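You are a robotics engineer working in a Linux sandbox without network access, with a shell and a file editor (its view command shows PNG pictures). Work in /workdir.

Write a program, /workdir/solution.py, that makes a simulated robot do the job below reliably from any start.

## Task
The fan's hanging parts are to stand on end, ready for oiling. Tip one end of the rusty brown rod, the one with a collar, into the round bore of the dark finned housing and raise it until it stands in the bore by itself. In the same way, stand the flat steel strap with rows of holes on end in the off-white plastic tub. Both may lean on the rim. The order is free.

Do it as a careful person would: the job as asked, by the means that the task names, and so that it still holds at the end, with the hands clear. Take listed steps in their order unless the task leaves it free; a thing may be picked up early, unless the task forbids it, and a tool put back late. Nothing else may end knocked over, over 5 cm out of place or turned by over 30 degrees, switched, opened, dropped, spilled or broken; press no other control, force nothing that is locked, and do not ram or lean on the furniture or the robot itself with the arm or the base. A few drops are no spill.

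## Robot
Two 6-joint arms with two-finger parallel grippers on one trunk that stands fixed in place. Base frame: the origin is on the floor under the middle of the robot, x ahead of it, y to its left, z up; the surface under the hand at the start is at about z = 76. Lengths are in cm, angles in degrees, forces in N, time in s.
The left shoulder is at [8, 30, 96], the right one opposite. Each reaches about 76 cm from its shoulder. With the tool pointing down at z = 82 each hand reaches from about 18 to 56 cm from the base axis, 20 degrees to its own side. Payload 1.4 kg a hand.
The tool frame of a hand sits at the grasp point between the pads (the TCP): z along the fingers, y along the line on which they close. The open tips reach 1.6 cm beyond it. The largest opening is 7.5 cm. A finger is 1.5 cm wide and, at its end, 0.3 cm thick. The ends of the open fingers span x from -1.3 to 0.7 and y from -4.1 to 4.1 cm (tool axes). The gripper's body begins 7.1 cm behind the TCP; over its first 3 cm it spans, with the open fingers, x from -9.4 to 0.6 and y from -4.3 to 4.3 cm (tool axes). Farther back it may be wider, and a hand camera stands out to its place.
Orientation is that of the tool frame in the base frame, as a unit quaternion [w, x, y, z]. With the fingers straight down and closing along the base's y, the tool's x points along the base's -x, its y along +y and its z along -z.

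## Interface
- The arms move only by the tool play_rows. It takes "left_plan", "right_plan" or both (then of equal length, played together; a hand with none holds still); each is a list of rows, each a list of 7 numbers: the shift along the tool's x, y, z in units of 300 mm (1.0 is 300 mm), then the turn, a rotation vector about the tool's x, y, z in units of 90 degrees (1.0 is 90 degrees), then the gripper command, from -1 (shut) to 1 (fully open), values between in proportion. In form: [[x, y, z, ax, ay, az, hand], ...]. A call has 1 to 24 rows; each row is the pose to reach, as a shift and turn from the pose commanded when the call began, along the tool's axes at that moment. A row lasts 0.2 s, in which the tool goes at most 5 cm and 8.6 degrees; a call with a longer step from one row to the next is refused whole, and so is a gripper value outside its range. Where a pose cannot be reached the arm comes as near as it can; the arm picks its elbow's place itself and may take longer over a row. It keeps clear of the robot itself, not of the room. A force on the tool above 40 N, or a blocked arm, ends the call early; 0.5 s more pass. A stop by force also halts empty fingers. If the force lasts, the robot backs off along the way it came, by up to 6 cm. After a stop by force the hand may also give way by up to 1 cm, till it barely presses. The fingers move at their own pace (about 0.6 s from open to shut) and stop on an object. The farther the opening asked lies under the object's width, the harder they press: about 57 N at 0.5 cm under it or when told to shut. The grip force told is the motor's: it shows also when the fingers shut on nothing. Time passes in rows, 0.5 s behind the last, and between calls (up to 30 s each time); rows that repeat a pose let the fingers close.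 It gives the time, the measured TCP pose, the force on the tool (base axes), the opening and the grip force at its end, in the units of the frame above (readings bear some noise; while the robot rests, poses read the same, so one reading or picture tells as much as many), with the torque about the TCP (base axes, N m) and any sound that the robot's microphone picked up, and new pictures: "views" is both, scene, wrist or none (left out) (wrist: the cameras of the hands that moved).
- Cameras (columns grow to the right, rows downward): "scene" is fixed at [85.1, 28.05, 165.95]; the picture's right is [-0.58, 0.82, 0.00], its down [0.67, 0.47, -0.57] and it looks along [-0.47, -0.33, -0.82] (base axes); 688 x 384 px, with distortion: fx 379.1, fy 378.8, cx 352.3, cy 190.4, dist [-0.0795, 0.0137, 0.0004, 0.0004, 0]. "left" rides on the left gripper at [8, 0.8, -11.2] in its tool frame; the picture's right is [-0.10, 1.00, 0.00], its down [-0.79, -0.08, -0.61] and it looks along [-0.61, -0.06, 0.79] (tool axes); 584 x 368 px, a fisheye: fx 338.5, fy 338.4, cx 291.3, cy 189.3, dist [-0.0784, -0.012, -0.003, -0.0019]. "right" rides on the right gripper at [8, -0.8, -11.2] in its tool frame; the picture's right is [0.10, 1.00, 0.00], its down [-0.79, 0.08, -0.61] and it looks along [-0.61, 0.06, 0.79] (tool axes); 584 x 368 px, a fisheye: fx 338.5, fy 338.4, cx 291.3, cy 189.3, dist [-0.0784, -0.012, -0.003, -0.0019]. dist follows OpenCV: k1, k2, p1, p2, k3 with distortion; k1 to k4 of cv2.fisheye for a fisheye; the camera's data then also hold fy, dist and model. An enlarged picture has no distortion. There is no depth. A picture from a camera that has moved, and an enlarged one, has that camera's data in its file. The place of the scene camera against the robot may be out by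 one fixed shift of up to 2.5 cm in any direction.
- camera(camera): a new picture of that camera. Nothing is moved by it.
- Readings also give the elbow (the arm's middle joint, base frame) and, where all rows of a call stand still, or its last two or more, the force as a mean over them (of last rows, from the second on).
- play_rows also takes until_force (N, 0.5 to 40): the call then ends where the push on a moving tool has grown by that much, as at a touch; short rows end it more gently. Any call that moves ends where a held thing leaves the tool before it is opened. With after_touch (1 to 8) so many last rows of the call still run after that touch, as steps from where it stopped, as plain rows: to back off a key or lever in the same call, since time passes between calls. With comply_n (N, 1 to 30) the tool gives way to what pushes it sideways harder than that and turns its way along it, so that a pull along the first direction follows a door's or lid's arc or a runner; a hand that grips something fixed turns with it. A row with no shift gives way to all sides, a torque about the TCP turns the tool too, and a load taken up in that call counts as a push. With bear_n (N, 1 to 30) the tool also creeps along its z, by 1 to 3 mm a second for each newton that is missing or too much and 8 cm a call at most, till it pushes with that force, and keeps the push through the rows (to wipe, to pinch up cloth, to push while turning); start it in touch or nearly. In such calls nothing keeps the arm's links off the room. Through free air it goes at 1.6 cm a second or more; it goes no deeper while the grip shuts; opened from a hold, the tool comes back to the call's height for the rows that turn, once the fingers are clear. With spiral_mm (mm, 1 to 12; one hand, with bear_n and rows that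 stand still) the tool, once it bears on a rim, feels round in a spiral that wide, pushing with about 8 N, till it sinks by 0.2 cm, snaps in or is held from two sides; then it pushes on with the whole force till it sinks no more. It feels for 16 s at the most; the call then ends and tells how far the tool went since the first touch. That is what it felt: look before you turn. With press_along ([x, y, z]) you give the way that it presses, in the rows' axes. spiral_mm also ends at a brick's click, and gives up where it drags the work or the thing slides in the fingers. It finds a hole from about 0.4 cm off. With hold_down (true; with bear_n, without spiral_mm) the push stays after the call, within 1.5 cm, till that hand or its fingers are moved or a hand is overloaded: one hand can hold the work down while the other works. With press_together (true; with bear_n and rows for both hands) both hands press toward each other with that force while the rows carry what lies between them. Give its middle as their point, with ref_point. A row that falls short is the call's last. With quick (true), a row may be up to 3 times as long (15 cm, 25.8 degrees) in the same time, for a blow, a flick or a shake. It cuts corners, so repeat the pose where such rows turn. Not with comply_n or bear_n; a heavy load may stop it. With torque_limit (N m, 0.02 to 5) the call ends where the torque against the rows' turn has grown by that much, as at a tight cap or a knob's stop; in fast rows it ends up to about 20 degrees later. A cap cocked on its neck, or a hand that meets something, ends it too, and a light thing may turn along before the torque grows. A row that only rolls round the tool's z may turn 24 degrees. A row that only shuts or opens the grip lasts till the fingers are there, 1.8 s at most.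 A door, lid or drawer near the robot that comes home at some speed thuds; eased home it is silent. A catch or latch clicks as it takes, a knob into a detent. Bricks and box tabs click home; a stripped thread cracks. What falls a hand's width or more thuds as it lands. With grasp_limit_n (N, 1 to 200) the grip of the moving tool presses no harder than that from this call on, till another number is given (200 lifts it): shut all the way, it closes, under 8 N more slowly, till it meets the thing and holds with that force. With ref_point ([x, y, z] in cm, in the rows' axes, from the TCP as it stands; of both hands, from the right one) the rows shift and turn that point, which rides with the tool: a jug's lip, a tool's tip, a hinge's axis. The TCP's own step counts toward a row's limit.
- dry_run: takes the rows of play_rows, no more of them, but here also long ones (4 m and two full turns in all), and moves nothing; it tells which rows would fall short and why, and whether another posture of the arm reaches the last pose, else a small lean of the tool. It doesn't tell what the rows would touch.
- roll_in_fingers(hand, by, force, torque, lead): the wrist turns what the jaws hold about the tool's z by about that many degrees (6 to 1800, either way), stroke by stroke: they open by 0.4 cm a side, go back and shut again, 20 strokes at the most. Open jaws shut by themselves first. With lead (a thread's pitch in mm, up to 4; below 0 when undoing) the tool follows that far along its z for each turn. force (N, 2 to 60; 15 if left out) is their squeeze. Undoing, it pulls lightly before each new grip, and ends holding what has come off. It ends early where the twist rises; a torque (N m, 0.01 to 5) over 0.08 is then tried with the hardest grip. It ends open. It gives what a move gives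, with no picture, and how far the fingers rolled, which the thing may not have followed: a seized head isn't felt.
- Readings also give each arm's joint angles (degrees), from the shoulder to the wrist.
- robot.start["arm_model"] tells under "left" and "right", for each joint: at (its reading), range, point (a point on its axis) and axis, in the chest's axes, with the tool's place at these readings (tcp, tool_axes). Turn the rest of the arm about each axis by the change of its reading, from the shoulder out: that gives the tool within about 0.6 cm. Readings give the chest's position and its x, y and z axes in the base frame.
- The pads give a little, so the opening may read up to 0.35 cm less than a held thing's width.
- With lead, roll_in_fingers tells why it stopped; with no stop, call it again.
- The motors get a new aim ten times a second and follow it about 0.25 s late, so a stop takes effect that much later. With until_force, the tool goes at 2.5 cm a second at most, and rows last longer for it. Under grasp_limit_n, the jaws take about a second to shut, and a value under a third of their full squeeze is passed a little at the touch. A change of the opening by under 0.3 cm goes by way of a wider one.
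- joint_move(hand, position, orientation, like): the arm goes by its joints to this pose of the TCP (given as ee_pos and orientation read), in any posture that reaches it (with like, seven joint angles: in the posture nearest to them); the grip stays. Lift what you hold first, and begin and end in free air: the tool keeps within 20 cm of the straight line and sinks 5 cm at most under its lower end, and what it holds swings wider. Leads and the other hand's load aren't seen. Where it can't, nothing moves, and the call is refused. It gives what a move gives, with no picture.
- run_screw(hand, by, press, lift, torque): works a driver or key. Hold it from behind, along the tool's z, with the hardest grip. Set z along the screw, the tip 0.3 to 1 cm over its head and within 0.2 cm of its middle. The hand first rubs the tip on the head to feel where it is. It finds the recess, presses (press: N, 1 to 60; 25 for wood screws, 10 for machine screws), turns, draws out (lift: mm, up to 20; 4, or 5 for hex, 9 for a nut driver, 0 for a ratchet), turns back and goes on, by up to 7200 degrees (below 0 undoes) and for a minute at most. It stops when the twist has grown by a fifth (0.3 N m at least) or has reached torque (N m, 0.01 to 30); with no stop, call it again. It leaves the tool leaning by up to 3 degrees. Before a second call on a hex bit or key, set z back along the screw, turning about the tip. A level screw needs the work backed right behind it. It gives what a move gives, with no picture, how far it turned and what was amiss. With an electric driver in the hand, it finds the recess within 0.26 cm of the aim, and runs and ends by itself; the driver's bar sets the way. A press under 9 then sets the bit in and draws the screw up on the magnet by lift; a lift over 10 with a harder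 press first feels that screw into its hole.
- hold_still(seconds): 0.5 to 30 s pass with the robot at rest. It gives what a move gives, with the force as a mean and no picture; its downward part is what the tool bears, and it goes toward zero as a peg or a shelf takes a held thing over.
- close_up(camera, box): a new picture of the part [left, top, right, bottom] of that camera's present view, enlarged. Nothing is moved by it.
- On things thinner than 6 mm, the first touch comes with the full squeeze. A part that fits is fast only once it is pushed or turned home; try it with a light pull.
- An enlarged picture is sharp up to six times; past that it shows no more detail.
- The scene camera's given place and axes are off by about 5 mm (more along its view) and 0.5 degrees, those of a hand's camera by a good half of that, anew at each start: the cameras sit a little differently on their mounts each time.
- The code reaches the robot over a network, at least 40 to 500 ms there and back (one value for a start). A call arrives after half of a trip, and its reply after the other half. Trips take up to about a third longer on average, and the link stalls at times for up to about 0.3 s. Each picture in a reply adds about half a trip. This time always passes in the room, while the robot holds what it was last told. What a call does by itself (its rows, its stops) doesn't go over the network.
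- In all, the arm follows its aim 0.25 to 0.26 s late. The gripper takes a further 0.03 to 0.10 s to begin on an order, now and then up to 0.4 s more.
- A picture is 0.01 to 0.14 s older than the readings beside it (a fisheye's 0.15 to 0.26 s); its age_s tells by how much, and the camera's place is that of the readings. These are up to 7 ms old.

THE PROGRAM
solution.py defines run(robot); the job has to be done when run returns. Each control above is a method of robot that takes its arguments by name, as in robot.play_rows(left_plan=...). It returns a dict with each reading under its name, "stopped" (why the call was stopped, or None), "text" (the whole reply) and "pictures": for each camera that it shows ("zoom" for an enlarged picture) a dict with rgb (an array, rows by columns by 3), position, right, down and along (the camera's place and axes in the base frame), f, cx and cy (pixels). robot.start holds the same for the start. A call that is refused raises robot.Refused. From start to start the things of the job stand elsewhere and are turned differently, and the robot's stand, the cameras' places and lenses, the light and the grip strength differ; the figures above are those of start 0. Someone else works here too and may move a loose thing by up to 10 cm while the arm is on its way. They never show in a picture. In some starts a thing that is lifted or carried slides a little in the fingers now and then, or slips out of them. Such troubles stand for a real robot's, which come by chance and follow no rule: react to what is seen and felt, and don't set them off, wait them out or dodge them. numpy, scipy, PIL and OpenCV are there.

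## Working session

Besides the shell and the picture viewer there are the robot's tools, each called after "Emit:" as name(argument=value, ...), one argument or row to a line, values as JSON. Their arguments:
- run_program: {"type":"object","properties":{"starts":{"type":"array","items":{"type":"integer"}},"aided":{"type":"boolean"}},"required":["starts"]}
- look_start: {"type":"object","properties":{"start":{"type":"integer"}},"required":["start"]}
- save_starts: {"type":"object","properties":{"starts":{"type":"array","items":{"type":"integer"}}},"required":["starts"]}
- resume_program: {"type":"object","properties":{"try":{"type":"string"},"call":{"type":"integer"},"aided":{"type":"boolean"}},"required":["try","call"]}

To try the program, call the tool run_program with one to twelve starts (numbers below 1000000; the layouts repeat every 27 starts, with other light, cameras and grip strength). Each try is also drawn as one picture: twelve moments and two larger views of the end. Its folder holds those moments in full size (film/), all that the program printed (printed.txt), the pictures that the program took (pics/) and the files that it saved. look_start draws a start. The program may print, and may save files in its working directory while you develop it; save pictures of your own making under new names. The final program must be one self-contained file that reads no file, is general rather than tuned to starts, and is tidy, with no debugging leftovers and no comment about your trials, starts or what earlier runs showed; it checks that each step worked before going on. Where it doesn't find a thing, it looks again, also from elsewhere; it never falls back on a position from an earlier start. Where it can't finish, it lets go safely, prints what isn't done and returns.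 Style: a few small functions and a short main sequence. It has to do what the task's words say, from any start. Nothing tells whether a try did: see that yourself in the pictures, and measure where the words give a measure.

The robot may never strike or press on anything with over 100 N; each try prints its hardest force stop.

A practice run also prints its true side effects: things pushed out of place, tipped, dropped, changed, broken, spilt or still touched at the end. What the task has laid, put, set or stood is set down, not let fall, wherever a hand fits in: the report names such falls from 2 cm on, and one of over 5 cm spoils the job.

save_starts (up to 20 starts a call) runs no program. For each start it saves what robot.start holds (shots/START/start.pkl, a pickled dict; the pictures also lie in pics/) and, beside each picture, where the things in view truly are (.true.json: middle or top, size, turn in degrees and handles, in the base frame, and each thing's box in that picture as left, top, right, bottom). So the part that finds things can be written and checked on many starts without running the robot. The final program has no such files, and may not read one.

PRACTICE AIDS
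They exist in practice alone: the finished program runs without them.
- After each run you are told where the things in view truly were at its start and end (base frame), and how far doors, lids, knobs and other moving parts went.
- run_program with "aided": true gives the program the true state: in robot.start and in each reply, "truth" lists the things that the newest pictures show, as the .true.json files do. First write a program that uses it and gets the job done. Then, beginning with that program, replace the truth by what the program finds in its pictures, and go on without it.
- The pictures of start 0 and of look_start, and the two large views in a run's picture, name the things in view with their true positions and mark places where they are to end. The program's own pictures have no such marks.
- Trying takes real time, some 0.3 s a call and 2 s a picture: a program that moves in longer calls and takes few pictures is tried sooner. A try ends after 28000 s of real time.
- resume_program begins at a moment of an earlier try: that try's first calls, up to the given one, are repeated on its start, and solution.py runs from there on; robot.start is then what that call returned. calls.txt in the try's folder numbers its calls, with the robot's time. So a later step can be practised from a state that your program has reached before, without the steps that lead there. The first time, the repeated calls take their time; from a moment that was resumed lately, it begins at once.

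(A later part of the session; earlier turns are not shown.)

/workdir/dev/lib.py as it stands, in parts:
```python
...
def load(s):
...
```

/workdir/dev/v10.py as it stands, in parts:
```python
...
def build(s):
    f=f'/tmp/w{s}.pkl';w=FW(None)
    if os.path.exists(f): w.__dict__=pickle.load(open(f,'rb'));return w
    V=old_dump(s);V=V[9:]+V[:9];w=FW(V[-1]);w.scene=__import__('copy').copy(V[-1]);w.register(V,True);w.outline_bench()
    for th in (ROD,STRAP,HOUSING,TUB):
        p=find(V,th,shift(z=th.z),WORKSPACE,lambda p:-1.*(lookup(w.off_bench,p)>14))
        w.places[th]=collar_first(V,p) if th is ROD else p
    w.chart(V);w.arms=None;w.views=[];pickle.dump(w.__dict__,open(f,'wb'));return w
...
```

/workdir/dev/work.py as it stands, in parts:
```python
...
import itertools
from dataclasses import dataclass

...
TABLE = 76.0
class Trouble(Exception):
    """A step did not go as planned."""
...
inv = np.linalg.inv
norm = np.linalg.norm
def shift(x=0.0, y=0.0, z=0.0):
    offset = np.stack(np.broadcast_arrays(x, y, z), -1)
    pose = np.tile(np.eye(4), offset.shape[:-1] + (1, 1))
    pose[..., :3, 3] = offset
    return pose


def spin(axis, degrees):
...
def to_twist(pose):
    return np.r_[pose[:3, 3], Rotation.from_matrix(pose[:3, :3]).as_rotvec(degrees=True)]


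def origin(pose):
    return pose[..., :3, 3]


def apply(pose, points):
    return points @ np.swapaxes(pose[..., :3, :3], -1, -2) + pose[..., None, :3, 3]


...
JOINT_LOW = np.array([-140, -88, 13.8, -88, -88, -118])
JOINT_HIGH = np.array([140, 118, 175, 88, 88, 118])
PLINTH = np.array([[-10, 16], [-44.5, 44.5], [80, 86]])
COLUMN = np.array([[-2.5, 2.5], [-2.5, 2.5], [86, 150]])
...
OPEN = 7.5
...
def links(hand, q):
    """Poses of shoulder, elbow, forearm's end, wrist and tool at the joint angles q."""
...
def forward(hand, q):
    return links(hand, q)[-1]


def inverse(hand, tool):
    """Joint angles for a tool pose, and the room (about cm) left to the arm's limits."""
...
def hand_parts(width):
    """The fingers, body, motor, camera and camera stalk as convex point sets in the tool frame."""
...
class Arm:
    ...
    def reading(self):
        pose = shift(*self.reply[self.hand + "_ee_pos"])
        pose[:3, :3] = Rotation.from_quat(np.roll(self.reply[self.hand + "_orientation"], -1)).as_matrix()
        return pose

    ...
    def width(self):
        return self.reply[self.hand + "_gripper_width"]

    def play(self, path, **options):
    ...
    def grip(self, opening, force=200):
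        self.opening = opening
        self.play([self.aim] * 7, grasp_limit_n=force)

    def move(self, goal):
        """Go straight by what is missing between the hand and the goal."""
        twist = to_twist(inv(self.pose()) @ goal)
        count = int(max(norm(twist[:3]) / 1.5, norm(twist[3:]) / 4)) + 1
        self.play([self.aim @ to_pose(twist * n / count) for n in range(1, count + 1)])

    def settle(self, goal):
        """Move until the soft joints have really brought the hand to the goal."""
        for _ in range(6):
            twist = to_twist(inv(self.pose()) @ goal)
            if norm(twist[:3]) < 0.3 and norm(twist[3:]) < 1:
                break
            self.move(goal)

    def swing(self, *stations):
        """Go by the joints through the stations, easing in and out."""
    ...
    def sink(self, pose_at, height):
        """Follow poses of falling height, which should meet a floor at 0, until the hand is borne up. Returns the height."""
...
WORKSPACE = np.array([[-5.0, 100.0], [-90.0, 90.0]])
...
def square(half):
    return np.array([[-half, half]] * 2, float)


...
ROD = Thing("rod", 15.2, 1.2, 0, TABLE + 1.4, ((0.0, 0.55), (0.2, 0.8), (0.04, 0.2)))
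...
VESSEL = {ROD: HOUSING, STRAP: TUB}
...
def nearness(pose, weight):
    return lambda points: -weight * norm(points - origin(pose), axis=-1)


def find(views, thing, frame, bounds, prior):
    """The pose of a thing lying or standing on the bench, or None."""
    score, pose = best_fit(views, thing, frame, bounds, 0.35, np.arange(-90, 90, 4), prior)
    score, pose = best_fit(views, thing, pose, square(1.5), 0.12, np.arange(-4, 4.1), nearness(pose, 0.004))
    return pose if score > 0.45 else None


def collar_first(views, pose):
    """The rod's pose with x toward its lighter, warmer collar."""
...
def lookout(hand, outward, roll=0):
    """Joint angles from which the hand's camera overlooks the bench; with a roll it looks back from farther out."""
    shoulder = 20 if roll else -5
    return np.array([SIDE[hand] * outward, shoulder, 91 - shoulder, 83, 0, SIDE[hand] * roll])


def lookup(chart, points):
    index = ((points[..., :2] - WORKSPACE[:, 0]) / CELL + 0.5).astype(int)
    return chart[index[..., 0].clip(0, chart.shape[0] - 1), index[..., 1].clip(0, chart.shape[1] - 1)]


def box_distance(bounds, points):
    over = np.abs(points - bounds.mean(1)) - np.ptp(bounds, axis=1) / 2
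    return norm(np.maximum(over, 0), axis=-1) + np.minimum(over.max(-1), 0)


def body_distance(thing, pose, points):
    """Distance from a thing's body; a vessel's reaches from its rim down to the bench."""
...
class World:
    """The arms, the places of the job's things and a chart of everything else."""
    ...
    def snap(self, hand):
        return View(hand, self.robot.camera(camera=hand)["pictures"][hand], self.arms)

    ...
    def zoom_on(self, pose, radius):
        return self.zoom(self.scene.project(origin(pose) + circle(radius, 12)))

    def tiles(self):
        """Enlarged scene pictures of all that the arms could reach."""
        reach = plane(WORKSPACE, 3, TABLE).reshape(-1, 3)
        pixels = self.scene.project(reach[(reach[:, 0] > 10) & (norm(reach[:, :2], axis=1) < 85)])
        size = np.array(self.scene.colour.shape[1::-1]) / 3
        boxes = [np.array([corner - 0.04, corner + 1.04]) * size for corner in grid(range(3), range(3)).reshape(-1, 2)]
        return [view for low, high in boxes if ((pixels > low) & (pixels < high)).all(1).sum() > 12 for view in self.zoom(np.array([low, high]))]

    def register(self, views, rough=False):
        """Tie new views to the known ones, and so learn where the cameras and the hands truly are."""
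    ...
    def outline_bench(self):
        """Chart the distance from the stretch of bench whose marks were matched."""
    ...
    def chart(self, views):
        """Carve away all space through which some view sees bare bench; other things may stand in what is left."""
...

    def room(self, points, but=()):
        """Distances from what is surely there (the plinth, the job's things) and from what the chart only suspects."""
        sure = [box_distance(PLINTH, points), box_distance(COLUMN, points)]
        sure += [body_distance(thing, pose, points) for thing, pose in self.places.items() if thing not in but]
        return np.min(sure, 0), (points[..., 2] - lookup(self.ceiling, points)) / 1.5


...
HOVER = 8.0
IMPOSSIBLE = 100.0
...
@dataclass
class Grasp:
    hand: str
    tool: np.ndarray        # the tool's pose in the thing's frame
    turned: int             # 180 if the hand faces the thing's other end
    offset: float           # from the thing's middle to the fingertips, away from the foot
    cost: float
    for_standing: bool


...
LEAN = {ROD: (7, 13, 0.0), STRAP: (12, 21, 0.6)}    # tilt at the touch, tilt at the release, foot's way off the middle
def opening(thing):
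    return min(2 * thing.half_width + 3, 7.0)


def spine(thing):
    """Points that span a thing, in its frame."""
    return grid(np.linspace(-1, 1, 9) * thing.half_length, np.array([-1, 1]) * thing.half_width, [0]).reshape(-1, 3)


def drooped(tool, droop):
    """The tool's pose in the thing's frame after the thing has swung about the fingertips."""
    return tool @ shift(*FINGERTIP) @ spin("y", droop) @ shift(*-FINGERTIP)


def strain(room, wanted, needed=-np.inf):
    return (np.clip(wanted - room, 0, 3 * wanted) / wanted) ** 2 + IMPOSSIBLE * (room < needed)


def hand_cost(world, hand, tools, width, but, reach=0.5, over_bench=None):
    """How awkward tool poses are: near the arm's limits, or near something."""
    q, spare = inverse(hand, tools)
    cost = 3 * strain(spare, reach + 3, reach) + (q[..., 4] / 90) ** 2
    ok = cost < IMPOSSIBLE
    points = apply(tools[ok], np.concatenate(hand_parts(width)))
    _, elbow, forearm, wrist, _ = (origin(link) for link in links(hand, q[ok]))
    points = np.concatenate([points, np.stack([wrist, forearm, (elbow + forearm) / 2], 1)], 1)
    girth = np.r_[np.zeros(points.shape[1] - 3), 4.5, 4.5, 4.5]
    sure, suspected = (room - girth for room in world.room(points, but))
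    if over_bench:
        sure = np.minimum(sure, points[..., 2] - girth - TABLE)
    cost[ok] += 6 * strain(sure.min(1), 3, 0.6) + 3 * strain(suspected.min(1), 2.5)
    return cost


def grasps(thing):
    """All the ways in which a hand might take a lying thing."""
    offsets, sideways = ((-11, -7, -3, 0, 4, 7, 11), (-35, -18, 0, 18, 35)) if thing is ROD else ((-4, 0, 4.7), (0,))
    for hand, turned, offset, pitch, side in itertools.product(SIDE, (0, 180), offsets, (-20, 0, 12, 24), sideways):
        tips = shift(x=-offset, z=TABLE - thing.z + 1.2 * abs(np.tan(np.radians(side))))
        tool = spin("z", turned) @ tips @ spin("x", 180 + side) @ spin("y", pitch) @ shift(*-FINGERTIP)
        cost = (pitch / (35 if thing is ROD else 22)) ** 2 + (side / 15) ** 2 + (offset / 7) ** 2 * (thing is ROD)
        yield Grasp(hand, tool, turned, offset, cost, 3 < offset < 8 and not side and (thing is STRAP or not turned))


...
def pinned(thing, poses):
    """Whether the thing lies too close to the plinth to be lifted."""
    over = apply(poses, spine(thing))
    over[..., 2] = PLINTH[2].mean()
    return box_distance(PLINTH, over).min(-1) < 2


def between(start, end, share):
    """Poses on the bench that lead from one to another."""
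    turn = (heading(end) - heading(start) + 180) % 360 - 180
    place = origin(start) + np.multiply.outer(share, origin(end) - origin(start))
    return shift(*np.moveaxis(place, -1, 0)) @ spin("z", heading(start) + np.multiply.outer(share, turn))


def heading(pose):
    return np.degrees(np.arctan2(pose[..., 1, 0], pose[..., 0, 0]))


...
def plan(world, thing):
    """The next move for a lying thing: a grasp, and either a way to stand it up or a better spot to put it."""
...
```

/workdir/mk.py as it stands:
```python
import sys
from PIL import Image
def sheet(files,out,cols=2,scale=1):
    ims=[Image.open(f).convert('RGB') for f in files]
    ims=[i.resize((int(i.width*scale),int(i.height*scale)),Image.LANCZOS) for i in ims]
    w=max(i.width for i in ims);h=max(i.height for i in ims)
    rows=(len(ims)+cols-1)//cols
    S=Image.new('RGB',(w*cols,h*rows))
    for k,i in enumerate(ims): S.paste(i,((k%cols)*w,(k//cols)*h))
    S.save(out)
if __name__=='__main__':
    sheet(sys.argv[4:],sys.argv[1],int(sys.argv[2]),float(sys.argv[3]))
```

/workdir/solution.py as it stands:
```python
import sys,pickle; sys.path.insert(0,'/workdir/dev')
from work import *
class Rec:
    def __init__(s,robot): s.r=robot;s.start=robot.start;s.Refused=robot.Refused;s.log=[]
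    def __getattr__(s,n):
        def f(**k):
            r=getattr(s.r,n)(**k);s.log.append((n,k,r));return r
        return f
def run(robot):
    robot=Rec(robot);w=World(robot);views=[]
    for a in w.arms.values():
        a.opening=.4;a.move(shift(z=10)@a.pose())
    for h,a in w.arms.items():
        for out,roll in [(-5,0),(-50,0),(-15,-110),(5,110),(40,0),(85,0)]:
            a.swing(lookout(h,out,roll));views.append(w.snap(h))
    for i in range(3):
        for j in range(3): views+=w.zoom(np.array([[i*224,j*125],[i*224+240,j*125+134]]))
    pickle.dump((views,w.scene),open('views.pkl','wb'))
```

```bash
cd /workdir; python3 - <<'E'
import re
p='src/p5_plan.py';s=open(p).read()
old=s[s.index("def hand_cost("):s.index("def grasps(")]
new='''def arm_room(world, hand, q, width, but, over_bench):
    """Least distances of hand and forearm from what is surely there and from what is suspected."""
    _, elbow, forearm, wrist, tool = links(hand, q)
    joints = np.stack([origin(wrist), origin(forearm), origin(elbow + forearm) / 2], -2)
    points = np.concatenate([apply(tool, np.concatenate(hand_parts(width))), joints], -2)
    girth = np.r_[np.zeros(points.shape[-2] - 3), 4.5, 4.5, 4.5]
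    return [(room - girth).min(-1) for room in world.room(points, but, over_bench)]


def hand_cost(world, hand, tools, width, but, reach=0.5, over_bench=False):
    """How awkward tool poses are: near the arm's limits, or near something."""
    q, spare = inverse(hand, tools)
    cost = 3 * strain(spare, reach + 3, reach) + (q[..., 4] / 90) ** 2
    ok = cost < IMPOSSIBLE
    sure, suspected = arm_room(world, hand, q[ok], width, but, over_bench)
    cost[ok] += 6 * strain(sure, 3, 0.6) + 3 * strain(suspected, 2.5)
    return cost


def route(world, arm, goal):
    """Stations in joint space that take the arm and its load to the goal by the clearest of many ways."""
    chance = np.random.default_rng(0)
    detours = chance.normal(0, 1, (150, 1, 6)) + chance.normal(0, 0.5, (150, 2, 6))
    detours *= np.linspace(0, 1, 150)[:, None, None] * (10, 25, 25, 30, 10, 15)
    start = arm.angles() + arm.error
    knots = np.linspace(start, goal, 4) + np.pad(detours, ((0, 0), (1, 1), (0, 0)))
    knots[:, 1:3] = knots[:, 1:3].clip(JOINT_LOW + 6, JOINT_HIGH - 6)
    q = np.linspace(knots[:, :-1], knots[:, 1:], 7, endpoint=False, axis=2).reshape(len(knots), -1, 6)
    carried = [arm.load.thing] if arm.load else []
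    rooms = np.array(arm_room(world, arm.hand, q, arm.opening, carried, True))
    tools = forward(arm.hand, q)
    if arm.load:
        points = apply(tools @ inv(arm.load.tool), spine(arm.load.thing))
        rooms = np.minimum(rooms, np.min(world.room(points, carried, True), -1))
    tight = 2 * strain(rooms[0], 8, 1.5) + strain(rooms[1], 6) + strain(inverse(arm.hand, tools)[1], 2)
    travel = norm(np.diff(knots, axis=1), axis=-1).sum(1)
    return knots[np.argmin((tight.mean(1) + 0.02) * (travel + 60))][1:]


'''
s=s.replace(old,new)
open(p,'w').write(s)
p='src/p4_world.py';s=open(p).read()
old=s[s.index("    def room("):]
new='''    def room(self, points, but=(), over_bench=False):
        """Distances from what is surely there (the robot's trunk, the job's things) and from what the chart only suspects."""
        sure = [box_distance(part, points) for part in (PLINTH, COLUMN)] + [points[..., 2] - TABLE] * over_bench
        sure += [body_distance(thing, pose, points) for thing, pose in self.places.items() if thing not in but]
        return np.min(sure, 0), (points[..., 2] - lookup(self.ceiling, points)) / 1.5
'''
s=s.replace(old,new)
open(p,'w').write(s)
E
cat > src/p6_job.py <<'E'


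# ---------------------------------------------------------------- looking

LOOKOUTS = ((-5, 0), (-50, 0), (-15, -110), (5, 110), (40, 0))
PARKED = 85


def go(world, arm, tool):
    """Swing to a tool pose through free air; the other arm gets out of the way first."""
    for other in world.arms.values():
        if other is not arm:
            park(world, other)
    arm.swing(*route(world, arm, inverse(arm.hand, tool)[0]))
    arm.settle(tool)


def park(world, arm):
    if np.abs(arm.angles() - lookout(arm.hand, PARKED)).max() > 10:
        arm.swing(*route(world, arm, lookout(arm.hand, PARKED)))


def survey(world, turn):
    """Look over the bench with all cameras, find the job's things and chart the rest."""
    views = []
    for arm in world.arms.values():
        for q in [lookout(arm.hand, outward + turn, roll) for outward, roll in LOOKOUTS] + [lookout(arm.hand, PARKED)]:
            if arm_room(world, arm.hand, q, OPEN, (), True)[0] > 4:
                arm.opening = 0.4
                arm.swing(*route(world, arm, q))
                views.append(world.snap(arm.hand))
    views += world.tiles()
    world.views, world.matches = [], []
    world.register(views, rough=True)
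    world.outline_bench()
    for thing, vessel in VESSEL.items():
        for wanted in (thing, vessel) if thing not in world.stood else ():
            pose = find(views, wanted, shift(z=wanted.z), WORKSPACE, lambda points: -1.0 * (lookup(world.off_bench, points) > 14))
            world.places.pop(wanted, None)
            if pose is not None:
                world.places[wanted] = collar_first(views, pose) if wanted is ROD else pose
    world.chart(views)


def look_again(world, arm, thing, within):
    """The pose of a thing near its known place, from new pictures, or None."""
    known = world.places[thing]
    views = world.zoom_on(known, thing.half_length + within + 5) + [world.snap(arm.hand)]
    world.register(views)
    pose = find(views, thing, known, square(within), nearness(known, 0.006))
    return pose


# ---------------------------------------------------------------- handling

def check_hold(arm, thing):
    if not -0.6 < arm.width() - 2 * thing.half_width < 1:
        arm.load = None
        raise Trouble(f"the {arm.hand} hand does not hold the {thing.name}")


def pick(world, arm, grasp):
    """Grip a lying thing. False if it is no longer where the grasp was planned."""
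    thing = grasp.thing
    planned = world.places[thing]
    arm.opening = opening(thing)
    go(world, arm, planned @ grasp.tool @ shift(z=-HOVER))
    for height in (HOVER, HOVER / 2):
        arm.settle(world.places[thing] @ grasp.tool @ shift(z=-height))
        pose = look_again(world, arm, thing, 12)
        if pose is None:
            raise Trouble(f"the {thing.name} is no longer seen")
        world.places[thing] = pose
        if norm(apply(pose, spine(thing)) - apply(planned, spine(thing)), axis=1).max() > 2.5:
            return False
    tool = world.places[thing] @ grasp.tool
    arm.settle(tool @ shift(z=-HOVER / 2))
    height = arm.sink(lambda height: tool @ shift(z=-height), HOVER / 2)
    if height > 1.8:
        raise Trouble(f"the fingers met something over the {thing.name}")
    arm.grip(0)
    check_hold(arm, thing)
    arm.load = grasp
    return True


def lift(arm, droop):
    """Raise the load. With a droop, its foot stays on the bench at first while the slack fingers act as a hinge."""
    grasp = arm.load
    tool = spin("z", grasp.turned) @ grasp.tool
    if droop:
        foot = shift(x=grasp.thing.half_length)
        angles = np.linspace(0, droop, 10)
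        arm.grip(0, force=8)
        arm.play(arm.aim @ inv(tool) @ foot @ spin("y", angles) @ inv(foot) @ drooped(tool, angles))
        arm.grip(0)
    arm.load = replace(grasp, tool=drooped(tool, droop), turned=0)
    arm.move(shift(z=HOVER) @ arm.pose())
    check_hold(arm, grasp.thing)


def release(arm, width, back):
    arm.load = None
    arm.grip(width)
    arm.move(arm.pose() @ shift(z=-back))


def slide(world, arm, spot):
    """Draw the load along the bench."""
    grasp = arm.load
    start = world.places[grasp.thing]
    level = shift(z=arm.pose()[2, 3] + 0.4 - (start @ grasp.tool)[2, 3])
    way = norm(apply(spot, spine(grasp.thing)) - apply(start, spine(grasp.thing)), axis=1).max()
    for pose in between(start, spot, np.linspace(0, 1, int(way / 2) + 2)):
        arm.move(level @ pose @ grasp.tool)
        world.places[grasp.thing] = pose
    release(arm, opening(grasp.thing), HOVER)


def put_down(world, arm, tool):
    """Carry the load to where the tool has this pose, and lay it on the bench."""
    thing = arm.load.thing
    go(world, arm, shift(z=HOVER) @ tool)
    check_hold(arm, thing)
    arm.sink(lambda height: shift(z=height) @ tool, HOVER)
    release(arm, opening(thing), HOVER)


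def insert(world, arm, stand):
    """Carry the load over its vessel, lower its foot to the floor, lean it toward the rim and let go."""
    thing, held = arm.load.thing, arm.load.tool
    vessel = VESSEL[thing]
    top = vessel.z - vessel.floor + 5
    go(world, arm, stand.pose(world.places[vessel], top) @ held)
    place = look_again(world, arm, vessel, 12)
    if place is not None:
        world.places[vessel] = place
    place = world.places[vessel]
    arm.settle(stand.pose(place, top) @ held)
    check_hold(arm, thing)
    height = arm.sink(lambda height: stand.pose(place, height) @ held, top)
    if height > 4:
        raise Trouble(f"the {thing.name} did not go into the {vessel.name}")
    leaning = stand.pose(place, height, LEAN[thing][1])
    arm.move(leaning @ held)
    check_hold(arm, thing)
    world.places[thing] = leaning
    world.stood.add(thing)
    release(arm, 2 * thing.half_width + 2, 7)


def stand_up(world, thing):
    """Move a lying thing about until one hand can take it to its vessel, and stand it there."""
    for _ in range(6):
        for needed in (thing, VESSEL[thing]):
            if needed not in world.places:
                raise Trouble(f"the {needed.name} is not found")
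        _, grasp, target = plan(world, thing)
        arm = world.arms[grasp.hand]
        stuck = pinned(thing, world.places[thing])
        if not pick(world, arm, grasp):
            continue
        if isinstance(target, Stand):
            lift(arm, target.droop)
            return insert(world, arm, target)
        if stuck:
            slide(world, arm, target)
        else:
            lift(arm, 0)
            put_down(world, arm, target @ grasp.tool)
            world.places[thing] = target
    raise Trouble(f"the {thing.name} could not be brought within reach")


def run(robot):
    world = World(robot)
    for arm in world.arms.values():
        arm.move(shift(z=10) @ arm.pose())
    survey(world, 0)
    for thing in VESSEL:
        stand_up(world, thing)
    for arm in world.arms.values():
        park(world, arm)
E
sed -i 's/from dataclasses import dataclass/from dataclasses import dataclass, replace/' src/p1_robot.py
python3 - <<'E'
p='/workdir/src/p5_plan.py';s=open(p).read()
s=s.replace("class Grasp:\n    hand: str","class Grasp:\n    thing: Thing\n    hand: str")
s=s.replace("yield Grasp(hand,","yield Grasp(thing, hand,")
open(p,'w').write(s)
E
cat > dev/tail.py <<'E'


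# ======== development only
import pickle as _pk, time as _time, traceback as _tb, warnings as _wa
_log = open('log.txt', 'w', buffering=1)
np.set_printoptions(suppress=True, linewidth=200, precision=1)
_S = {}
def L(*a): print('%3d %5.0fs' % (_S['r'].n, _S['r'].t), *a, file=_log)
class _Rec:
    def __init__(s, robot): s.r = robot; s.start = robot.start; s.Refused = robot.Refused; s.n = 0; s.t = 0; s.aided = 'truth' in robot.start
    def __getattr__(s, n):
        def f(**k):
            r = getattr(s.r, n)(**k); s.n += 1; s.t = r.get('t', s.t)
            if r.get('stopped'): L('STOPPED', n, r['stopped'], '|', r['text'][:300])
            elif 'short' in r['text'] or 'sound' in r['text'] or 'thud' in r['text']: L('TEXT', r['text'][:400].replace('\n', ' '))
            return r
        return f
_KEY = {'rod': 'down-rod', 'strap': 'strap', 'tub': 'plastic tub', 'housing': 'bore'}
def _truth(thing):
    r = _S['r']
    if not r.aided: return None
    for cam in ('scene', 'left', 'right'):
        for t in r.camera(camera=cam).get('truth', []):
            if _KEY[thing.name] in t['name']: return t
def _ts(thing):
    t = _truth(thing)
    return '' if t is None else f"TRUE {np.array(t.get('centre', t.get('top')))} yaw {t.get('yaw')} tilt {t.get('tilt')} z {t.get('foot_top_z')}"
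def _ps(p): return 'None' if p is None else f'{origin(p)} hd {heading(p):.0f} tilt {np.degrees(np.arcsin(-p[2, 0])):.0f}'
def _arm(a): return f"{a.hand[0]} w {a.width():.2f} F {np.array(a.reply[a.hand + '_contact_force'])} lag {to_twist(inv(a.aim) @ a.reading())[:3] @ a.aim[:3, :3].T}"
def _load(a): return '' if not a.load else f'| load {_ps(a.pose() @ inv(a.load.tool))} {_ts(a.load.thing)}'
def _wrap(owner, name, after=None, before=None):
    f = owner[name] if isinstance(owner, dict) else getattr(owner, name)
    def g(*a, **k):
        if before: before(*a, **k)
        t = _time.process_time(); out = f(*a, **k); _S['dt'] = _time.process_time() - t
        if after: after(out, *a, **k)
        return out
    if isinstance(owner, dict): owner[name] = g
    else: setattr(owner, name, g)
def _gd(g):
    e = Rotation.from_matrix((spin('x', 180) @ spin('z', g.turned) @ g.tool)[:3, :3]).as_euler('XYZ', degrees=True)
    return f'{g.hand[0]} turn{g.turned} off{g.offset} side{e[0]:.0f} pitch{e[1]:.0f}'
def _after_plan(out, w, th):
    c, g, nx = out
    d = f'STAND droop{nx.droop:.0f} face{nx.facing:.0f} lean{nx.leaning - nx.facing:.0f} entry{nx.entry_tilt:.0f}' if isinstance(nx, Stand) else f"{'SLIDE' if pinned(th, w.places[th]) else 'RELAY'} -> {_ps(nx)}"
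    L(f"PLAN {th.name} cost {c:.1f} {_gd(g)} {d} ({_S['dt']:.0f}s)")
def _after_survey(out, w, *a):
    L(f"SURVEY ({_S['dt']:.0f}s) errors", w.errors)
    for th, p in w.places.items(): L('   ', th.name, _ps(p), _ts(th))
    _S['k'] = _S.get('k', 0) + 1
    _pk.dump({k: v for k, v in w.__dict__.items() if k not in ('robot', 'arms', 'views', 'scene', 'places', 'stood')} | {'places': {t.name: p for t, p in w.places.items()}}, open(f"world{_S['k']}.pkl", 'wb'))
def _after_fit(out, views, th, frame, bounds, step, *a, **k): _S['score'] = out[0]
_G = globals()
_wrap(_G, 'plan', _after_plan)
_wrap(_G, 'survey', _after_survey)
_wrap(_G, 'best_fit', _after_fit)
_wrap(_G, 'find', lambda out, v, th, f, b, *a: b is WORKSPACE and L(f"    find {th.name} {_S['score']:.2f}"))
_wrap(_G, 'look_again', lambda out, w, a, th, *r: L(f"  look {th.name} {_S['score']:.2f} {_ps(out)} err {a.error} matches {sum(m[0] == len(w.views) - 1 for m in w.matches)} {_ts(th)} ({_S['dt']:.0f}s)"))
_wrap(Arm, 'sink', lambda out, a, *r, **k: L(f'  sink -> {out:.1f} {_arm(a)} {_load(a)}'), lambda a, *r, **k: a.load and L(f'  before sink {_arm(a)} {_load(a)}'))
_wrap(Arm, 'grip', lambda out, a, *r, **k: L(f'  grip {r} {k} {_arm(a)} {_load(a)}'))
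_wrap(_G, 'lift', lambda out, a, *r: L(f'  lifted {_arm(a)} {_load(a)}'))
_wrap(_G, 'release', lambda out, a, *r: L(f"  released {_arm(a)} {_ts(_S['th'])}" if _S['th'] else '  released'), lambda a, *r: (_S.update(th=a.load and a.load.thing), L(f'  before release {_arm(a)} {_load(a)}')))
_run = run
def run(robot):
    _S['r'] = robot = _Rec(robot)
    try:
        _run(robot)
    except Exception:
        L(_tb.format_exc()); raise
    L('END')
E
cat > build.sh <<'E'
#!/bin/bash
# build.sh [dev]  : concatenates src parts into solution.py (dev adds the logging tail)
cd /workdir; cat src/p*.py > solution.py; cp solution.py dev/work.py
[ "$1" = dev ] && cat dev/tail.py >> solution.py
python3 -m py_compile solution.py && wc -l solution.py
E
chmod +x build.sh; ./build.sh dev
```

```text
1051 solution.py
```

Emit:
run_program(
  starts=[25,22],
  aided=true,
)

```text
start 25: the program crashed; ended at 158 s after 63 calls; force stops 0; side effects: none; picture: runs/011_start25/film.png
truly, at the start (base frame, cm): short rusty down-rod middle [31.4, -9.6, 77.5], turned -83.0 degrees; bore of the finned housing top [77.0, 11.5, 75.9], turned 90.0 degrees; slotted strap middle [49.4, 27.8, 76.2], turned 36.0 degrees; plastic tub middle [44.8, -22.4, 80.3], turned 153.0 degrees; grey fan top cover middle [50.8, 52.2, 83.3], turned 130.0 degrees; grey fan stator middle [50.8, 52.2, 85.3], turned 130.0 degrees; rewound fan stator middle [60.0, -45.0, 83.7], turned 160.0 degrees; grey fan bottom cover middle [50.8, 52.2, 79.4], turned 130.0 degrees; rewound fan bottom cover middle [60.0, -45.0, 77.8], turned 160.0 degrees; oil can middle [45.5, -59.0, 85.3], turned 110.0 degrees; combination pliers handle middle [62.0, 45.7, 76.7], turned to 0.0 degrees (shut 0.0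, open 32.0); combination pliers middle [60.1, 46.4, 76.7], turned -144.0 degrees; notebook middle [54.0, 55.9, 76.8], turned 50.0 degrees; thin screwdriver middle [67.1, 27.6, 76.6], turned -143.0 degrees; hexagonal pot middle [69.3, 36.5, 78.0], turned 96.0 degrees; parts tray middle [50.0, 0.0, 77.2], turned 90.0 degrees
truly, at the end (base frame, cm): short rusty down-rod middle [31.2, -10.2, 77.3], turned -84.0 degrees; bore of the finned housing top [77.0, 11.5, 75.9], turned 90.0 degrees; slotted strap middle [49.4, 27.8, 76.2], turned 36.0 degrees; plastic tub middle [44.8, -22.4, 80.3], turned 153.0 degrees; parts tray middle [50.0, 0.0, 77.2], turned 90.0 degrees; slot insulating paper middle [70.0, -1.2, 76.0]; leather wallet middle [72.8, -11.2, 77.4], turned 76.0 degrees
truly, parts that move: combination pliers handle turns from 0 (shut) to 32 (open) degrees: 0 at the start, 0 to 0 on the way, 0 at the end
solution.py:439: RuntimeWarning: invalid value encountered in divide
  edge = doubled.sum(0) / (np.abs(doubled).sum(0) + 0.04)
Traceback (most recent call last):
  File "solution.py", line 1048, in run
    _run(robot)
    ~~~~^^^^^^^
  File "solution.py", line 979, in run
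    stand_up(world, thing)
    ~~~~~~~~^^^^^^^^^^^^^^
  File "solution.py", line 967, in stand_up
    lift(arm, 0)
    ~~~~^^^^^^^^
  File "solution.py", line 1016, in g
    t = _time.process_time(); out = f(*a, **k); _S['dt'] = _time.process_time() - t
                                    ~^^^^^^^^^
  File "solution.py", line 897, in lift
    check_hold(arm, grasp.thing)
    ~~~~~~~~~~^^^^^^^^^^^^^^^^^^
  File "solution.py", line 857, in check_hold
    raise Trouble(f"the {arm.hand} hand does not hold the {thing.name}")
<run_path>.Trouble: the right hand does not hold the rod

start 22: the program crashed; ended at 205 s after 91 calls; force stops 0; side effects: down rod is still touched; picture: runs/011_start22/film.png
truly, at the start (base frame, cm): short rusty down-rod middle [28.7, 6.2, 77.5], turned -59.0 degrees; bore of the finned housing top [49.9, 59.0, 75.9], turned 135.0 degrees; slotted strap middle [25.2, 41.4, 76.2], turned 139.0 degrees; plastic tub middle [49.6, 12.7, 80.3], turned 123.0 degrees; parts tray middle [38.9, 31.8, 77.2], turned 135.0 degrees; slot insulating paper middle [53.9, 45.1, 76.0]; leather wallet middle [63.0, 40.0, 77.4], turned 121.0 degrees; finned motor housing middle [51.4, 60.6, 82.7], turned 135.0 degrees; thin screwdriver middle [31.5, 63.4, 76.6], turned -98.0 degrees; oil can middle [77.5, -13.1, 85.3], turned 155.0 degrees; burnt fan stator middle [79.9, 34.6, 83.7], turned 155.0 degrees; burnt fan bottom cover middle [79.9, 34.6, 77.8], turned 155.0 degrees; hexagonal pot middle [26.7, 71.3, 78.0], turned 141.0 degrees
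truly, at the end (base frame, cm): short rusty down-rod middle [51.2, 63.5, 99.9], turned -148.0 degrees; slotted strap middle [25.2, 41.4, 76.2], turned 139.0 degrees; plastic tub middle [49.6, 12.7, 80.3], turned 123.0 degrees; finned motor housing middle [51.4, 60.6, 82.7], turned 135.0 degrees; thin screwdriver middle [31.5, 63.4, 76.6], turned -98.0 degrees; old fan top cover middle [37.8, 82.8, 81.7], turned 135.0 degrees; slot insulating paper middle [53.9, 45.1, 76.0]; old fan stator middle [37.8, 82.8, 83.7], turned 135.0 degrees; hexagonal pot middle [26.7, 71.3, 78.0], turned 141.0 degrees; old fan bottom cover middle [37.8, 82.8, 77.8], turned 135.0 degrees; leather wallet middle [63.0, 40.0, 77.4], turned 121.0 degrees; parts tray middle [38.9, 31.8, 77.2], turned 135.0 degrees
truly, parts that move: combination pliers handle turns from 0 (shut) to 32 (open) degrees: 0 at the start, 0 to 0 on the way, 0 at the end
solution.py:439: RuntimeWarning: invalid value encountered in divide
  edge = doubled.sum(0) / (np.abs(doubled).sum(0) + 0.04)
Traceback (most recent call last):
  File "solution.py", line 1048, in run
    _run(robot)
    ~~~~^^^^^^^
  File "solution.py", line 979, in run
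    stand_up(world, thing)
    ~~~~~~~~^^^^^^^^^^^^^^
  File "solution.py", line 963, in stand_up
    return insert(world, arm, target)
  File "solution.py", line 941, in insert
    raise Trouble(f"the {thing.name} did not go into the {vessel.name}")
<run_path>.Trouble: the rod did not go into the housing
```

```bash
cd /workdir; cat runs/011_start25/log.txt | grep -v '^  File\|^    \|Traceback'; cat runs/011_start22/log.txt | grep -v '^  File\|^    \|Traceback'
```

```text
 35    68s     find rod 0.81
 35    68s     find housing 0.72
 35    68s     find strap 0.78
 35    68s     find tub 0.87
 35    68s SURVEY (48s) errors {'left': array([-1.6, -0.5, -0.1, -2.8,  0.4, -1.1]), 'right': array([-1.3,  0.1, -0.2,  0.9,  0.9, -0.8])}
 36    68s     rod [31.7 -9.9 77.4] hd 96 tilt -0 TRUE [31.4 -9.6 77.5] yaw -83.0 tilt 1 z [75.5, 79.5]
 39    68s     housing [77.5 10.  89.5] hd 0 tilt -0 
 40    68s     strap [50.5 26.8 76.4] hd -55 tilt -0 TRUE [49.4 27.8 76.2] yaw 36.0 tilt 0 z [76.0, 76.4]
 41    68s     tub [ 44.8 -23.2  84.7] hd 0 tilt -0 TRUE [ 44.8 -22.4  80.3] yaw 153.0 tilt 0 z [76.0, 84.7]
 41    68s PLAN rod cost 7.8 r turn180 off0 side-0 pitch0 RELAY -> [29.3 -2.2 77.4] hd 71 tilt -0 (16s)
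 46   126s   look rod 0.68 [31.4 -8.9 77.4] hd 95 tilt -0 err [-1.8 -0.   0.2  0.6  0.3 -0.6] matches 250 TRUE [31.4 -9.6 77.5] yaw -83.0 tilt 1 z [75.5, 79.5] (9s)
 51   137s   look rod 0.65 [31.5 -9.7 77.4] hd 95 tilt -0 err [-1.7 -0.   0.5  0.2  0.3 -0.7] matches 196 TRUE [31.4 -9.6 77.5] yaw -83.0 tilt 1 z [75.5, 79.5] (9s)
 61   154s   sink -> -0.1 r w 5.34 F [-5.4 -4.  11.9] lag [0.1 0.2 1.8] 
 62   156s   grip (0,) {} r w 2.35 F [-2.6 -3.1 11. ] lag [0.1 0.2 1.8] 
<run_path>.Trouble: the right hand does not hold the rod

 36    75s     find rod 0.84
 36    75s     find housing 0.86
 36    75s     find strap 0.76
 36    75s     find tub 0.75
 36    75s SURVEY (44s) errors {'left': array([-1.1, -0.1, -0.5,  0.6,  1.8, -4.8]), 'right': array([-0.3,  0. ,  0. ,  1. ,  1.8, -1.3])}
 37    75s     rod [28.6  6.5 77.4] hd 121 tilt -0 TRUE [28.7  6.2 77.5] yaw -59.0 tilt 1 z [75.5, 79.5]
 40    75s     housing [49.8 58.9 89.5] hd 0 tilt -0 
 41    75s     strap [25.4 41.6 76.4] hd 48 tilt -0 TRUE [25.2 41.4 76.2] yaw 139.0 tilt 0 z [76.0, 76.4]
 42    75s     tub [49.4 12.7 84.7] hd 0 tilt -0 TRUE [49.6 12.7 80.3] yaw 123.0 tilt 0 z [76.0, 84.7]
 42    75s PLAN rod cost 1.6 l turn0 off7 side-0 pitch0 STAND droop0 face-137 lean270 entry8 (3s)
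 50   127s   look rod 0.73 [28.9  6.  77.4] hd 121 tilt -0 err [-0.7  0.  -0.5  0.4  2.4 -5.2] matches 219 TRUE [28.7  6.2 77.5] yaw -59.0 tilt 1 z [75.5, 79.5] (10s)
 55   141s   look rod 0.72 [29.   5.8 77.4] hd 121 tilt -0 err [-0.7 -0.  -0.5  0.5  2.4 -5.3] matches 205 TRUE [28.7  6.2 77.5] yaw -59.0 tilt 1 z [75.5, 79.5] (10s)
 61   158s   sink -> 0.3 l w 5.35 F [ 3.7 -3.7  7.9] lag [-0.  -0.1  2. ] 
 62   161s   grip (0,) {} l w 2.36 F [ 1.1 -1.7  8. ] lag [-0.  -0.2  2. ] 
 64   163s   lifted l w 2.36 F [ 0.3  0.2 -5.4] lag [-0.  -0.4 -1.9] | load [29.1  5.8 81.9] hd 121 tilt -0 TRUE [28.9  5.8 80. ] yaw -59.0 tilt 9 z [76.0, 84.0]
 75   181s   look housing 0.82 [49.7 59.1 89.5] hd 0 tilt -0 err [-0.9 -0.1 -0.5  0.6  1.9 -5. ] matches 0  (7s)
 80   194s   before sink l w 2.36 F [-2.7 -2.7 -5.3] lag [ 0.1  0.1 -6.1] | load [ 48.5  60.8 109.7] hd -45 tilt 82 TRUE [ 50.8  63.6 109.3] yaw -149.0 tilt 119 z [95.2, 123.4]
 91   204s   sink -> 8.9 l w 2.36 F [-0.4  0.3  1. ] lag [-0.3 -0.1 -3.5] | load [ 48.9  60.7 100. ] hd -32 tilt 82 TRUE [51.2 63.5 99.9] yaw -148.0 tilt 121 z [86.0, 113.8]
<run_path>.Trouble: the rod did not go into the housing
```

View /workdir/runs/011_start22/film.png

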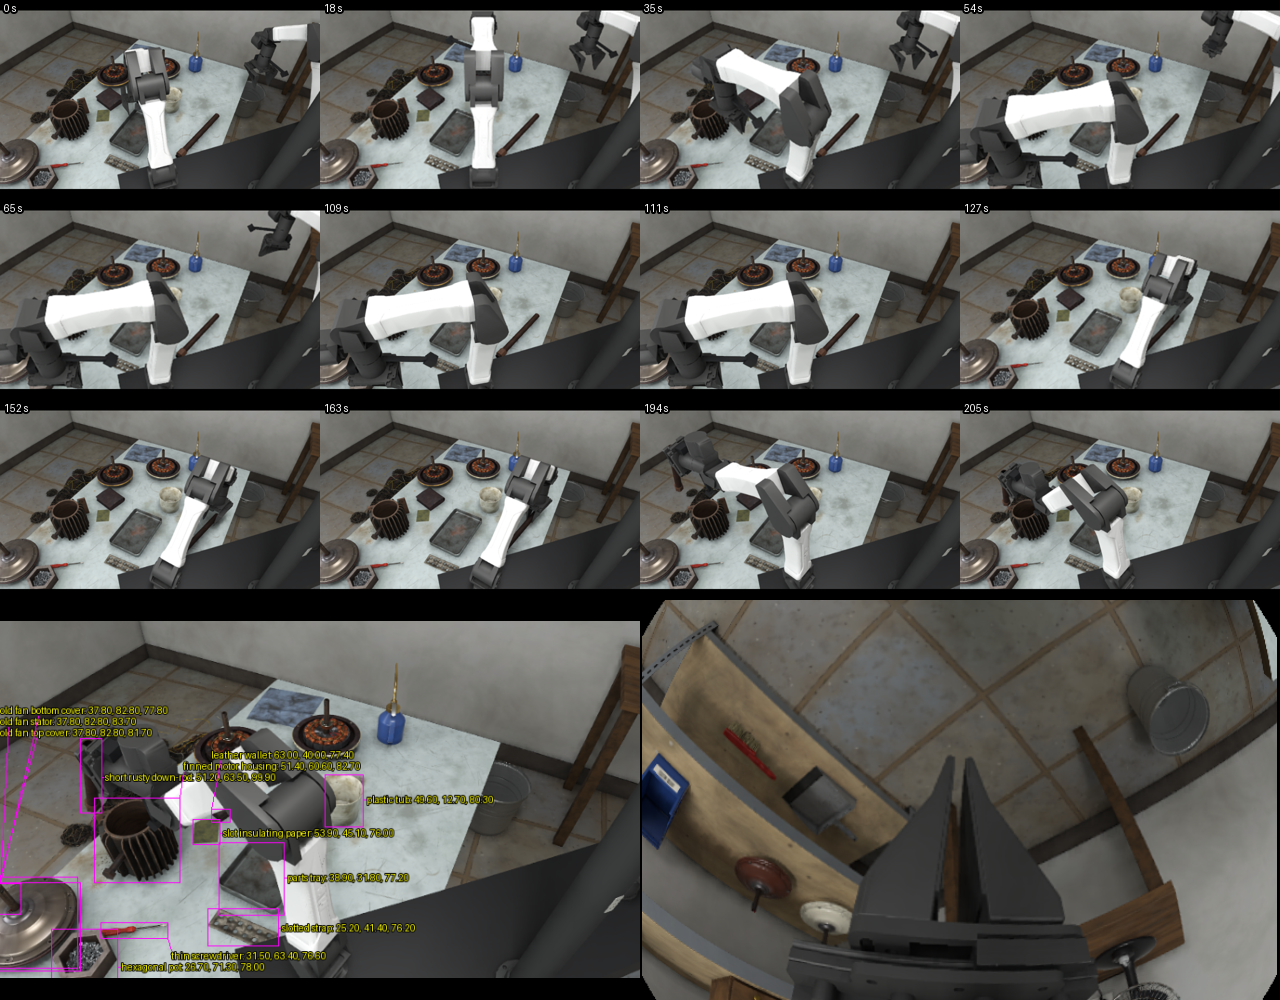

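```bash
cd /workdir; cat runs/007_start25/log.txt | cut -c1-200 | head -60; tail -5 runs/011_start25/calls.txt
```

```text
hover t=6.5 cmd [31.65 -9.67 86.03] err [-0.13 -0.12 -0.3 ] rot [-0.3  0.3 -0.5] q [ 44.  23. 106.  52.  -0.  52.] F [-0.5, -0.8, -0.4] M [0.01, 0.01, -0.02] w 7.52 0.0 
  tip [31.76 -9.18 76.14]
shut t=11.8 cmd [31.78 -9.49 77.74] err [-0.19 -0.22  0.02] rot [-0.4  0.7  0.3] q [ 44.  32. 112.  36.  -0.  52.] F [-0.6, -0.5, 1.0] M [0.08, -0.03, 0.03] w 2.36 54.5 
       rod [31.5, -9.6, 77.5] yaw -83.0 tilt 3 [75.4, 79.5] in tool [-0.12  0.07  0.26]
lift t=14.1 cmd [31.78 -9.49 85.74] err [-0.42 -0.59 -1.41] rot [-1.7  2.   0.2] q [ 44.  25. 106.  51.   0.  53.] F [1.9, 1.9, -8.1] M [-0.08, -0.13, -0.04] w 2.36 54.5 
       rod [31.2, -9.8, 83.9] yaw -84.0 tilt 4 [82.1, 85.7] in tool [-0.31  0.11  0.43]
wait t=22.7 cmd [31.78 -9.49 85.74] err [-0.43 -0.52 -1.38] rot [-1.7  1.9  0.3] q [ 44.  25. 106.  51.   0.  53.] F [1.0, 0.8, -6.4] M [-0.11, -0.06, 0.0] w 2.36 54.1 
       rod [31.3, -9.8, 83.9] yaw -84.0 tilt 4 [82.1, 85.8] in tool [-0.22  0.01  0.46]
       rod [31.3, -9.7, 79.9] yaw -84.0 tilt 3 [77.9, 81.9] in tool [-0.19  0.11  0.38]
       rod [31.4, -9.6, 77.5] yaw -84.0 tilt 3 [75.4, 79.5] in tool [-0.15  0.03  0.29]
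       rod [32.0, -9.6, 77.3] yaw -84.0 tilt 30 [74.9, 79.7] in tool [-0.11 -0.87 15.91]
hover t=32.7 cmd [31.34 -3.82 85.51] err [ 0.14 -0.16  0.13] rot [0.3 0.  0. ] q [50. 31. 93. 55.  0. 46.] F [-0.6, -2.9, 0.5] M [0.02, 0.06, 0.02] w 7.48 0.0 
  tip [31.6  -3.25 76.24]
shut t=38.0 cmd [31.62 -3.56 77.84] err [ 0.1   0.11 -0.04] rot [ 0.3 -0.4 -0. ] q [51. 40. 99. 40.  0. 45.] F [-0.5, -0.4, -0.2] M [0.04, 0.02, 0.01] w 2.28 53.4 
       rod [32.3, -9.5, 77.3] yaw -85.0 tilt 30 [74.9, 79.7] in tool [6.08 0.05 0.42]
lift t=40.5 cmd [31.53 -3.59 84.92] err [0. 0. 0.] rot [0. 0. 0.] q [51. 32. 93. 54.  1. 45.] F [0.2, 0.2, 0.7] M [-0.02, 0.01, 0.02] w 0.0 41.4 stopped in row 8 (right hand): the held thing left the 
       rod [31.9, -9.8, 77.3] yaw -86.0 tilt 30 [74.9, 79.7] in tool [6.3  0.24 7.55]
wait t=49.2 cmd [31.53 -3.59 84.92] err [-0.01 -0.02  0.  ] rot [-0.2 -0.   0. ] q [51. 32. 93. 54.  1. 45.] F [-0.5, -0.7, -0.6] M [0.0, -0.02, 0.0] w 0.0 41.7 
       rod [31.9, -9.8, 77.3] yaw -86.0 tilt 30 [74.9, 79.7] in tool [6.26 0.23 7.57]
       rod [31.9, -9.8, 77.3] yaw -86.0 tilt 30 [74.9, 79.7] in tool [6.47 0.42 3.88]
       rod [31.9, -9.8, 77.3] yaw -86.0 tilt 30 [74.9, 79.7] in tool [6.21 0.19 2.98]
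       rod [31.9, -9.8, 77.3] yaw -85.0 tilt 30 [74.9, 79.7] in tool [ 5.87 -0.05 18.35]
hover t=60.0 cmd [30.89 -0.31 85.34] err [0.06 0.09 0.02] rot [0.2 0.1 0.1] q [54. 37. 84. 58.  0. 41.] F [-0.6, -1.3, 0.6] M [0.0, 0.03, 0.02] w 7.45 0.1 
  tip [30.93  0.14 76.32]
shut t=64.9 cmd [30.96 -0.16 77.92] err [-0.01 -0.09  0.09] rot [ 0.  -0.   0.2] q [54. 44. 90. 45. -0. 41.] F [0.7, 0.1, 1.3] M [0.22, 0.0, 0.05] w 2.28 54.0 
       rod [31.7, -9.7, 77.3] yaw -86.0 tilt 29 [74.9, 79.7] in tool [9.48 0.11 0.68]
lift t=67.1 cmd [30.96 -0.16 85.92] err [-0.07  0.28 -1.92] rot [0.5 1.1 0.2] q [54. 39. 84. 57.  1. 41.] F [-0.4, 0.0, -6.6] M [0.35, -0.09, 0.06] w 2.28 54.5 
       rod [31.6, -9.2, 83.0] yaw -86.0 tilt 30 [80.4, 85.7] in tool [9.36 0.12 0.88]
wait t=75.8 cmd [30.96 -0.16 85.92] err [-0.06  0.34 -1.86] rot [0.6 1.  0.2] q [54. 39. 84. 57.  1. 41.] F [1.3, 0.3, -6.4] M [0.28, -0.1, 0.03] w 2.28 54.1 
       rod [31.6, -9.1, 83.1] yaw -86.0 tilt 30 [80.4, 85.8] in tool [9.32 0.13 0.82]
       rod [31.8, -8.8, 79.2] yaw -86.0 tilt 29 [76.2, 82.2] in tool [9.42 0.13 0.79]
       rod [31.6, -9.4, 77.3] yaw -86.0 tilt 29 [74.9, 79.7] in tool [9.46 0.2  0.56]
       rod [31.6, -9.4, 77.3] yaw -86.0 tilt 30 [74.9, 79.7] in tool [ 9.42  0.   15.88]
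  tip [52.59 23.99 76.2 ]
shut t=98.6 cmd [52.4  24.23 77.8 ] err [-0.02 -0.02 -0.04] rot [-0.3  0.   0.2] q [-11.  62.  57.  60.   0. -43.] F [-5.4, 1.1, -0.1] M [0.03, -0.03, -0.02] w 4.38 8.6 
       strap [49.6, 28.0, 76.2] yaw 35.0 tilt 0 [76.0, 76.4] in tool [4.71 0.   1.52]
lift t=100.6 cmd [52.17 24.55 80.8 ] err [-0.45 -0.06 -1.28] rot [0.1 1.2 0.3] q [-11.  60.  57.  64.   0. -43.] F [0.6, 1.3, -3.1] M [0.01, -0.05, 0.02] w 4.38 8.7 
       strap [49.0, 28.1, 77.2] yaw 35.0 tilt 8 [76.0, 78.3] in tool [ 4.5  -0.02  2.36]
lift t=102.6 cmd [51.43 25.57 83.8 ] err [-0.06 -0.22 -0.97] rot [-0.   0.7  0.3] q [-10.  56.  57.  67.   0. -44.] F [6.1, -2.0, -2.2] M [0.01, -0.03, 0.02] w 4.37 8.5 
       strap [49.0, 28.6, 79.0] yaw 34.0 tilt 24 [76.0, 82.0] in tool [4.02 0.03 3.84]
lift t=104.8 cmd [49.92 27.65 86.8 ] err [ 0.06 -0.26 -0.88] rot [0.  0.5 0.3] q [ -8.  49.  62.  69.   0. -46.] F [5.9, -2.0, -0.5] M [0.07, -0.01, 0.04] w 4.38 8.9 
       strap [48.2, 30.0, 80.7] yaw 33.0 tilt 41 [76.0, 85.5] in tool [3.15 0.11 5.22]
       strap [48.9, 29.1, 79.5] yaw 34.0 tilt 29 [76.0, 83.1] in tool [4.   0.25 4.31]
       strap [49.3, 28.5, 77.9] yaw 34.0 tilt 14 [76.0, 79.8] in tool [4.5  0.13 3.  ]
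       strap [49.8, 28.5, 76.2] yaw 36.0 tilt 0 [76.0, 76.4] in tool [4.65 0.24 3.29]
       strap [49.8, 28.5, 76.2] yaw 36.0 tilt 0 [76.0, 76.4] in tool [ 4.45  0.47 13.98]
  tip [53.25 24.58 79.73]
shut t=125.0 cmd [53.04 24.83 81.33] err [ 0.12 -0.01  0.09] rot [-0.  -0.3  0. ] q [-10.  60.  51.  67.   0. -44.] F [-1.3, 0.0, -0.6] M [0.0, -0.02, -0.01] w 0.01 19.4 
       strap [49.8, 28.5, 76.2] yaw 36.0 tilt 0 [76.0, 76.4] in tool [ 5.03 -0.67  5.13]
lift t=127.0 cmd [52.81 25.15 84.33] err [-0.22 -0.08 -0.77] rot [0.2 0.8 0.2] q [-10.  59.  49.  72.   0. -44.] F [0.9, -0.8, -2.0] M [0.01, -0.01, 0.03] w 0.01 19.2 
       strap [49.8, 28.5, 76.2] yaw 36.0 tilt 0 [76.0, 76.4] in tool [ 4.43 -0.28  7.35]
lift t=128.9 cmd [52.07 26.17 87.33] err [-0.18 -0.13 -0.79] rot [0.3 1.  0.2] q [ -9.  56.  49.  76.   0. -45.] F [0.1, -1.3, -2.4] M [-0.01, -0.04, -0.01] w 0.01 18.5 
       strap [49.8, 28.5, 76.2] yaw 36.0 tilt 0 [76.0, 76.4] in tool [ 3.21 -0.27 10.34]
lift t=130.9 cmd [50.56 28.25 90.33] err [ 0.2  -0.15 -0.43] rot [-0.   0.   0.3] q [ -7.  49.  53.  77.   0. -47.] F [6.7, -1.2, 0.2] M [0.03, -0.05, 0.03] w 0.01 19.3 
       strap [49.8, 28.5, 76.2] yaw 36.0 tilt 0 [76.0, 76.4] in tool [ 1.07 -0.73 13.68]
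       strap [49.8, 28.5, 76.2] yaw 36.0 tilt 0 [76.0, 76.4] in tool [ 3.1  -0.67 11.6 ]
       strap [49.8, 28.5, 76.2] yaw 36.0 tilt 0 [76.0, 76.4] in tool [ 4.49 -0.85  8.74]
       strap [49.8, 28.5, 76.2] yaw 36.0 tilt 0 [76.0, 76.4] in tool [ 5.07 -0.96  5.81]
       strap [49.8, 28.5, 76.2] yaw 36.0 tilt 0 [76.0, 76.4] in tool [ 4.7  -0.59 13.73]
  tip [53.26 24.54 79.73]
59 152.3 s play_rows
60 153.1 s play_rows
61 153.8 s play_rows
62 156.2 s play_rows
63 158.0 s play_rows
```

```bash
cd /workdir; ls runs/011_start22/pics | grep png | tr '\n' ' '; ls runs/007_start25/pics | grep png | tr '\n' ' '
```

```text
000_left.png 000_right.png 000_scene.png 005_left.png 007_left.png 010_left.png 015_left.png 018_left.png 020_left.png 023_right.png 025_right.png 028_right.png 033_right.png 036_right.png 038_right.png 039_zoom.png 041_zoom.png 042_zoom.png 043_zoom.png 044_zoom.png 045_zoom.png 046_zoom.png 047_zoom.png 048_scene.png 049_scene.png 050_left.png 051_right.png 052_scene.png 053_scene.png 061_zoom.png 062_left.png 063_scene.png 066_zoom.png 067_left.png 068_scene.png 078_scene.png 086_zoom.png 087_left.png 088_scene.png 089_left.png 090_right.png 095_scene.png 106_scene.png 000_left.png 000_right.png 000_scene.png 002_scene.png 007_right.png 009_right.png 009_scene.png 010_right.png 010_scene.png 018_scene.png 021_right.png 024_right.png 024_scene.png 025_right.png 025_scene.png 033_scene.png 037_right.png 040_right.png 040_scene.png 041_right.png 041_scene.png 052_scene.png 058_scene.png 063_zoom.png 070_scene.png 076_scene.png 080_zoom.png 087_scene.png 093_scene.png 097_zoom.png 
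```

```bash
cd /workdir; python3 mk.py pics/a.png 3 0.8 runs/011_start22/pics/{062_left,067_left,087_left,086_zoom}.png runs/007_start25/pics/{009_right,010_right}.png
```

```text
(no output)
```

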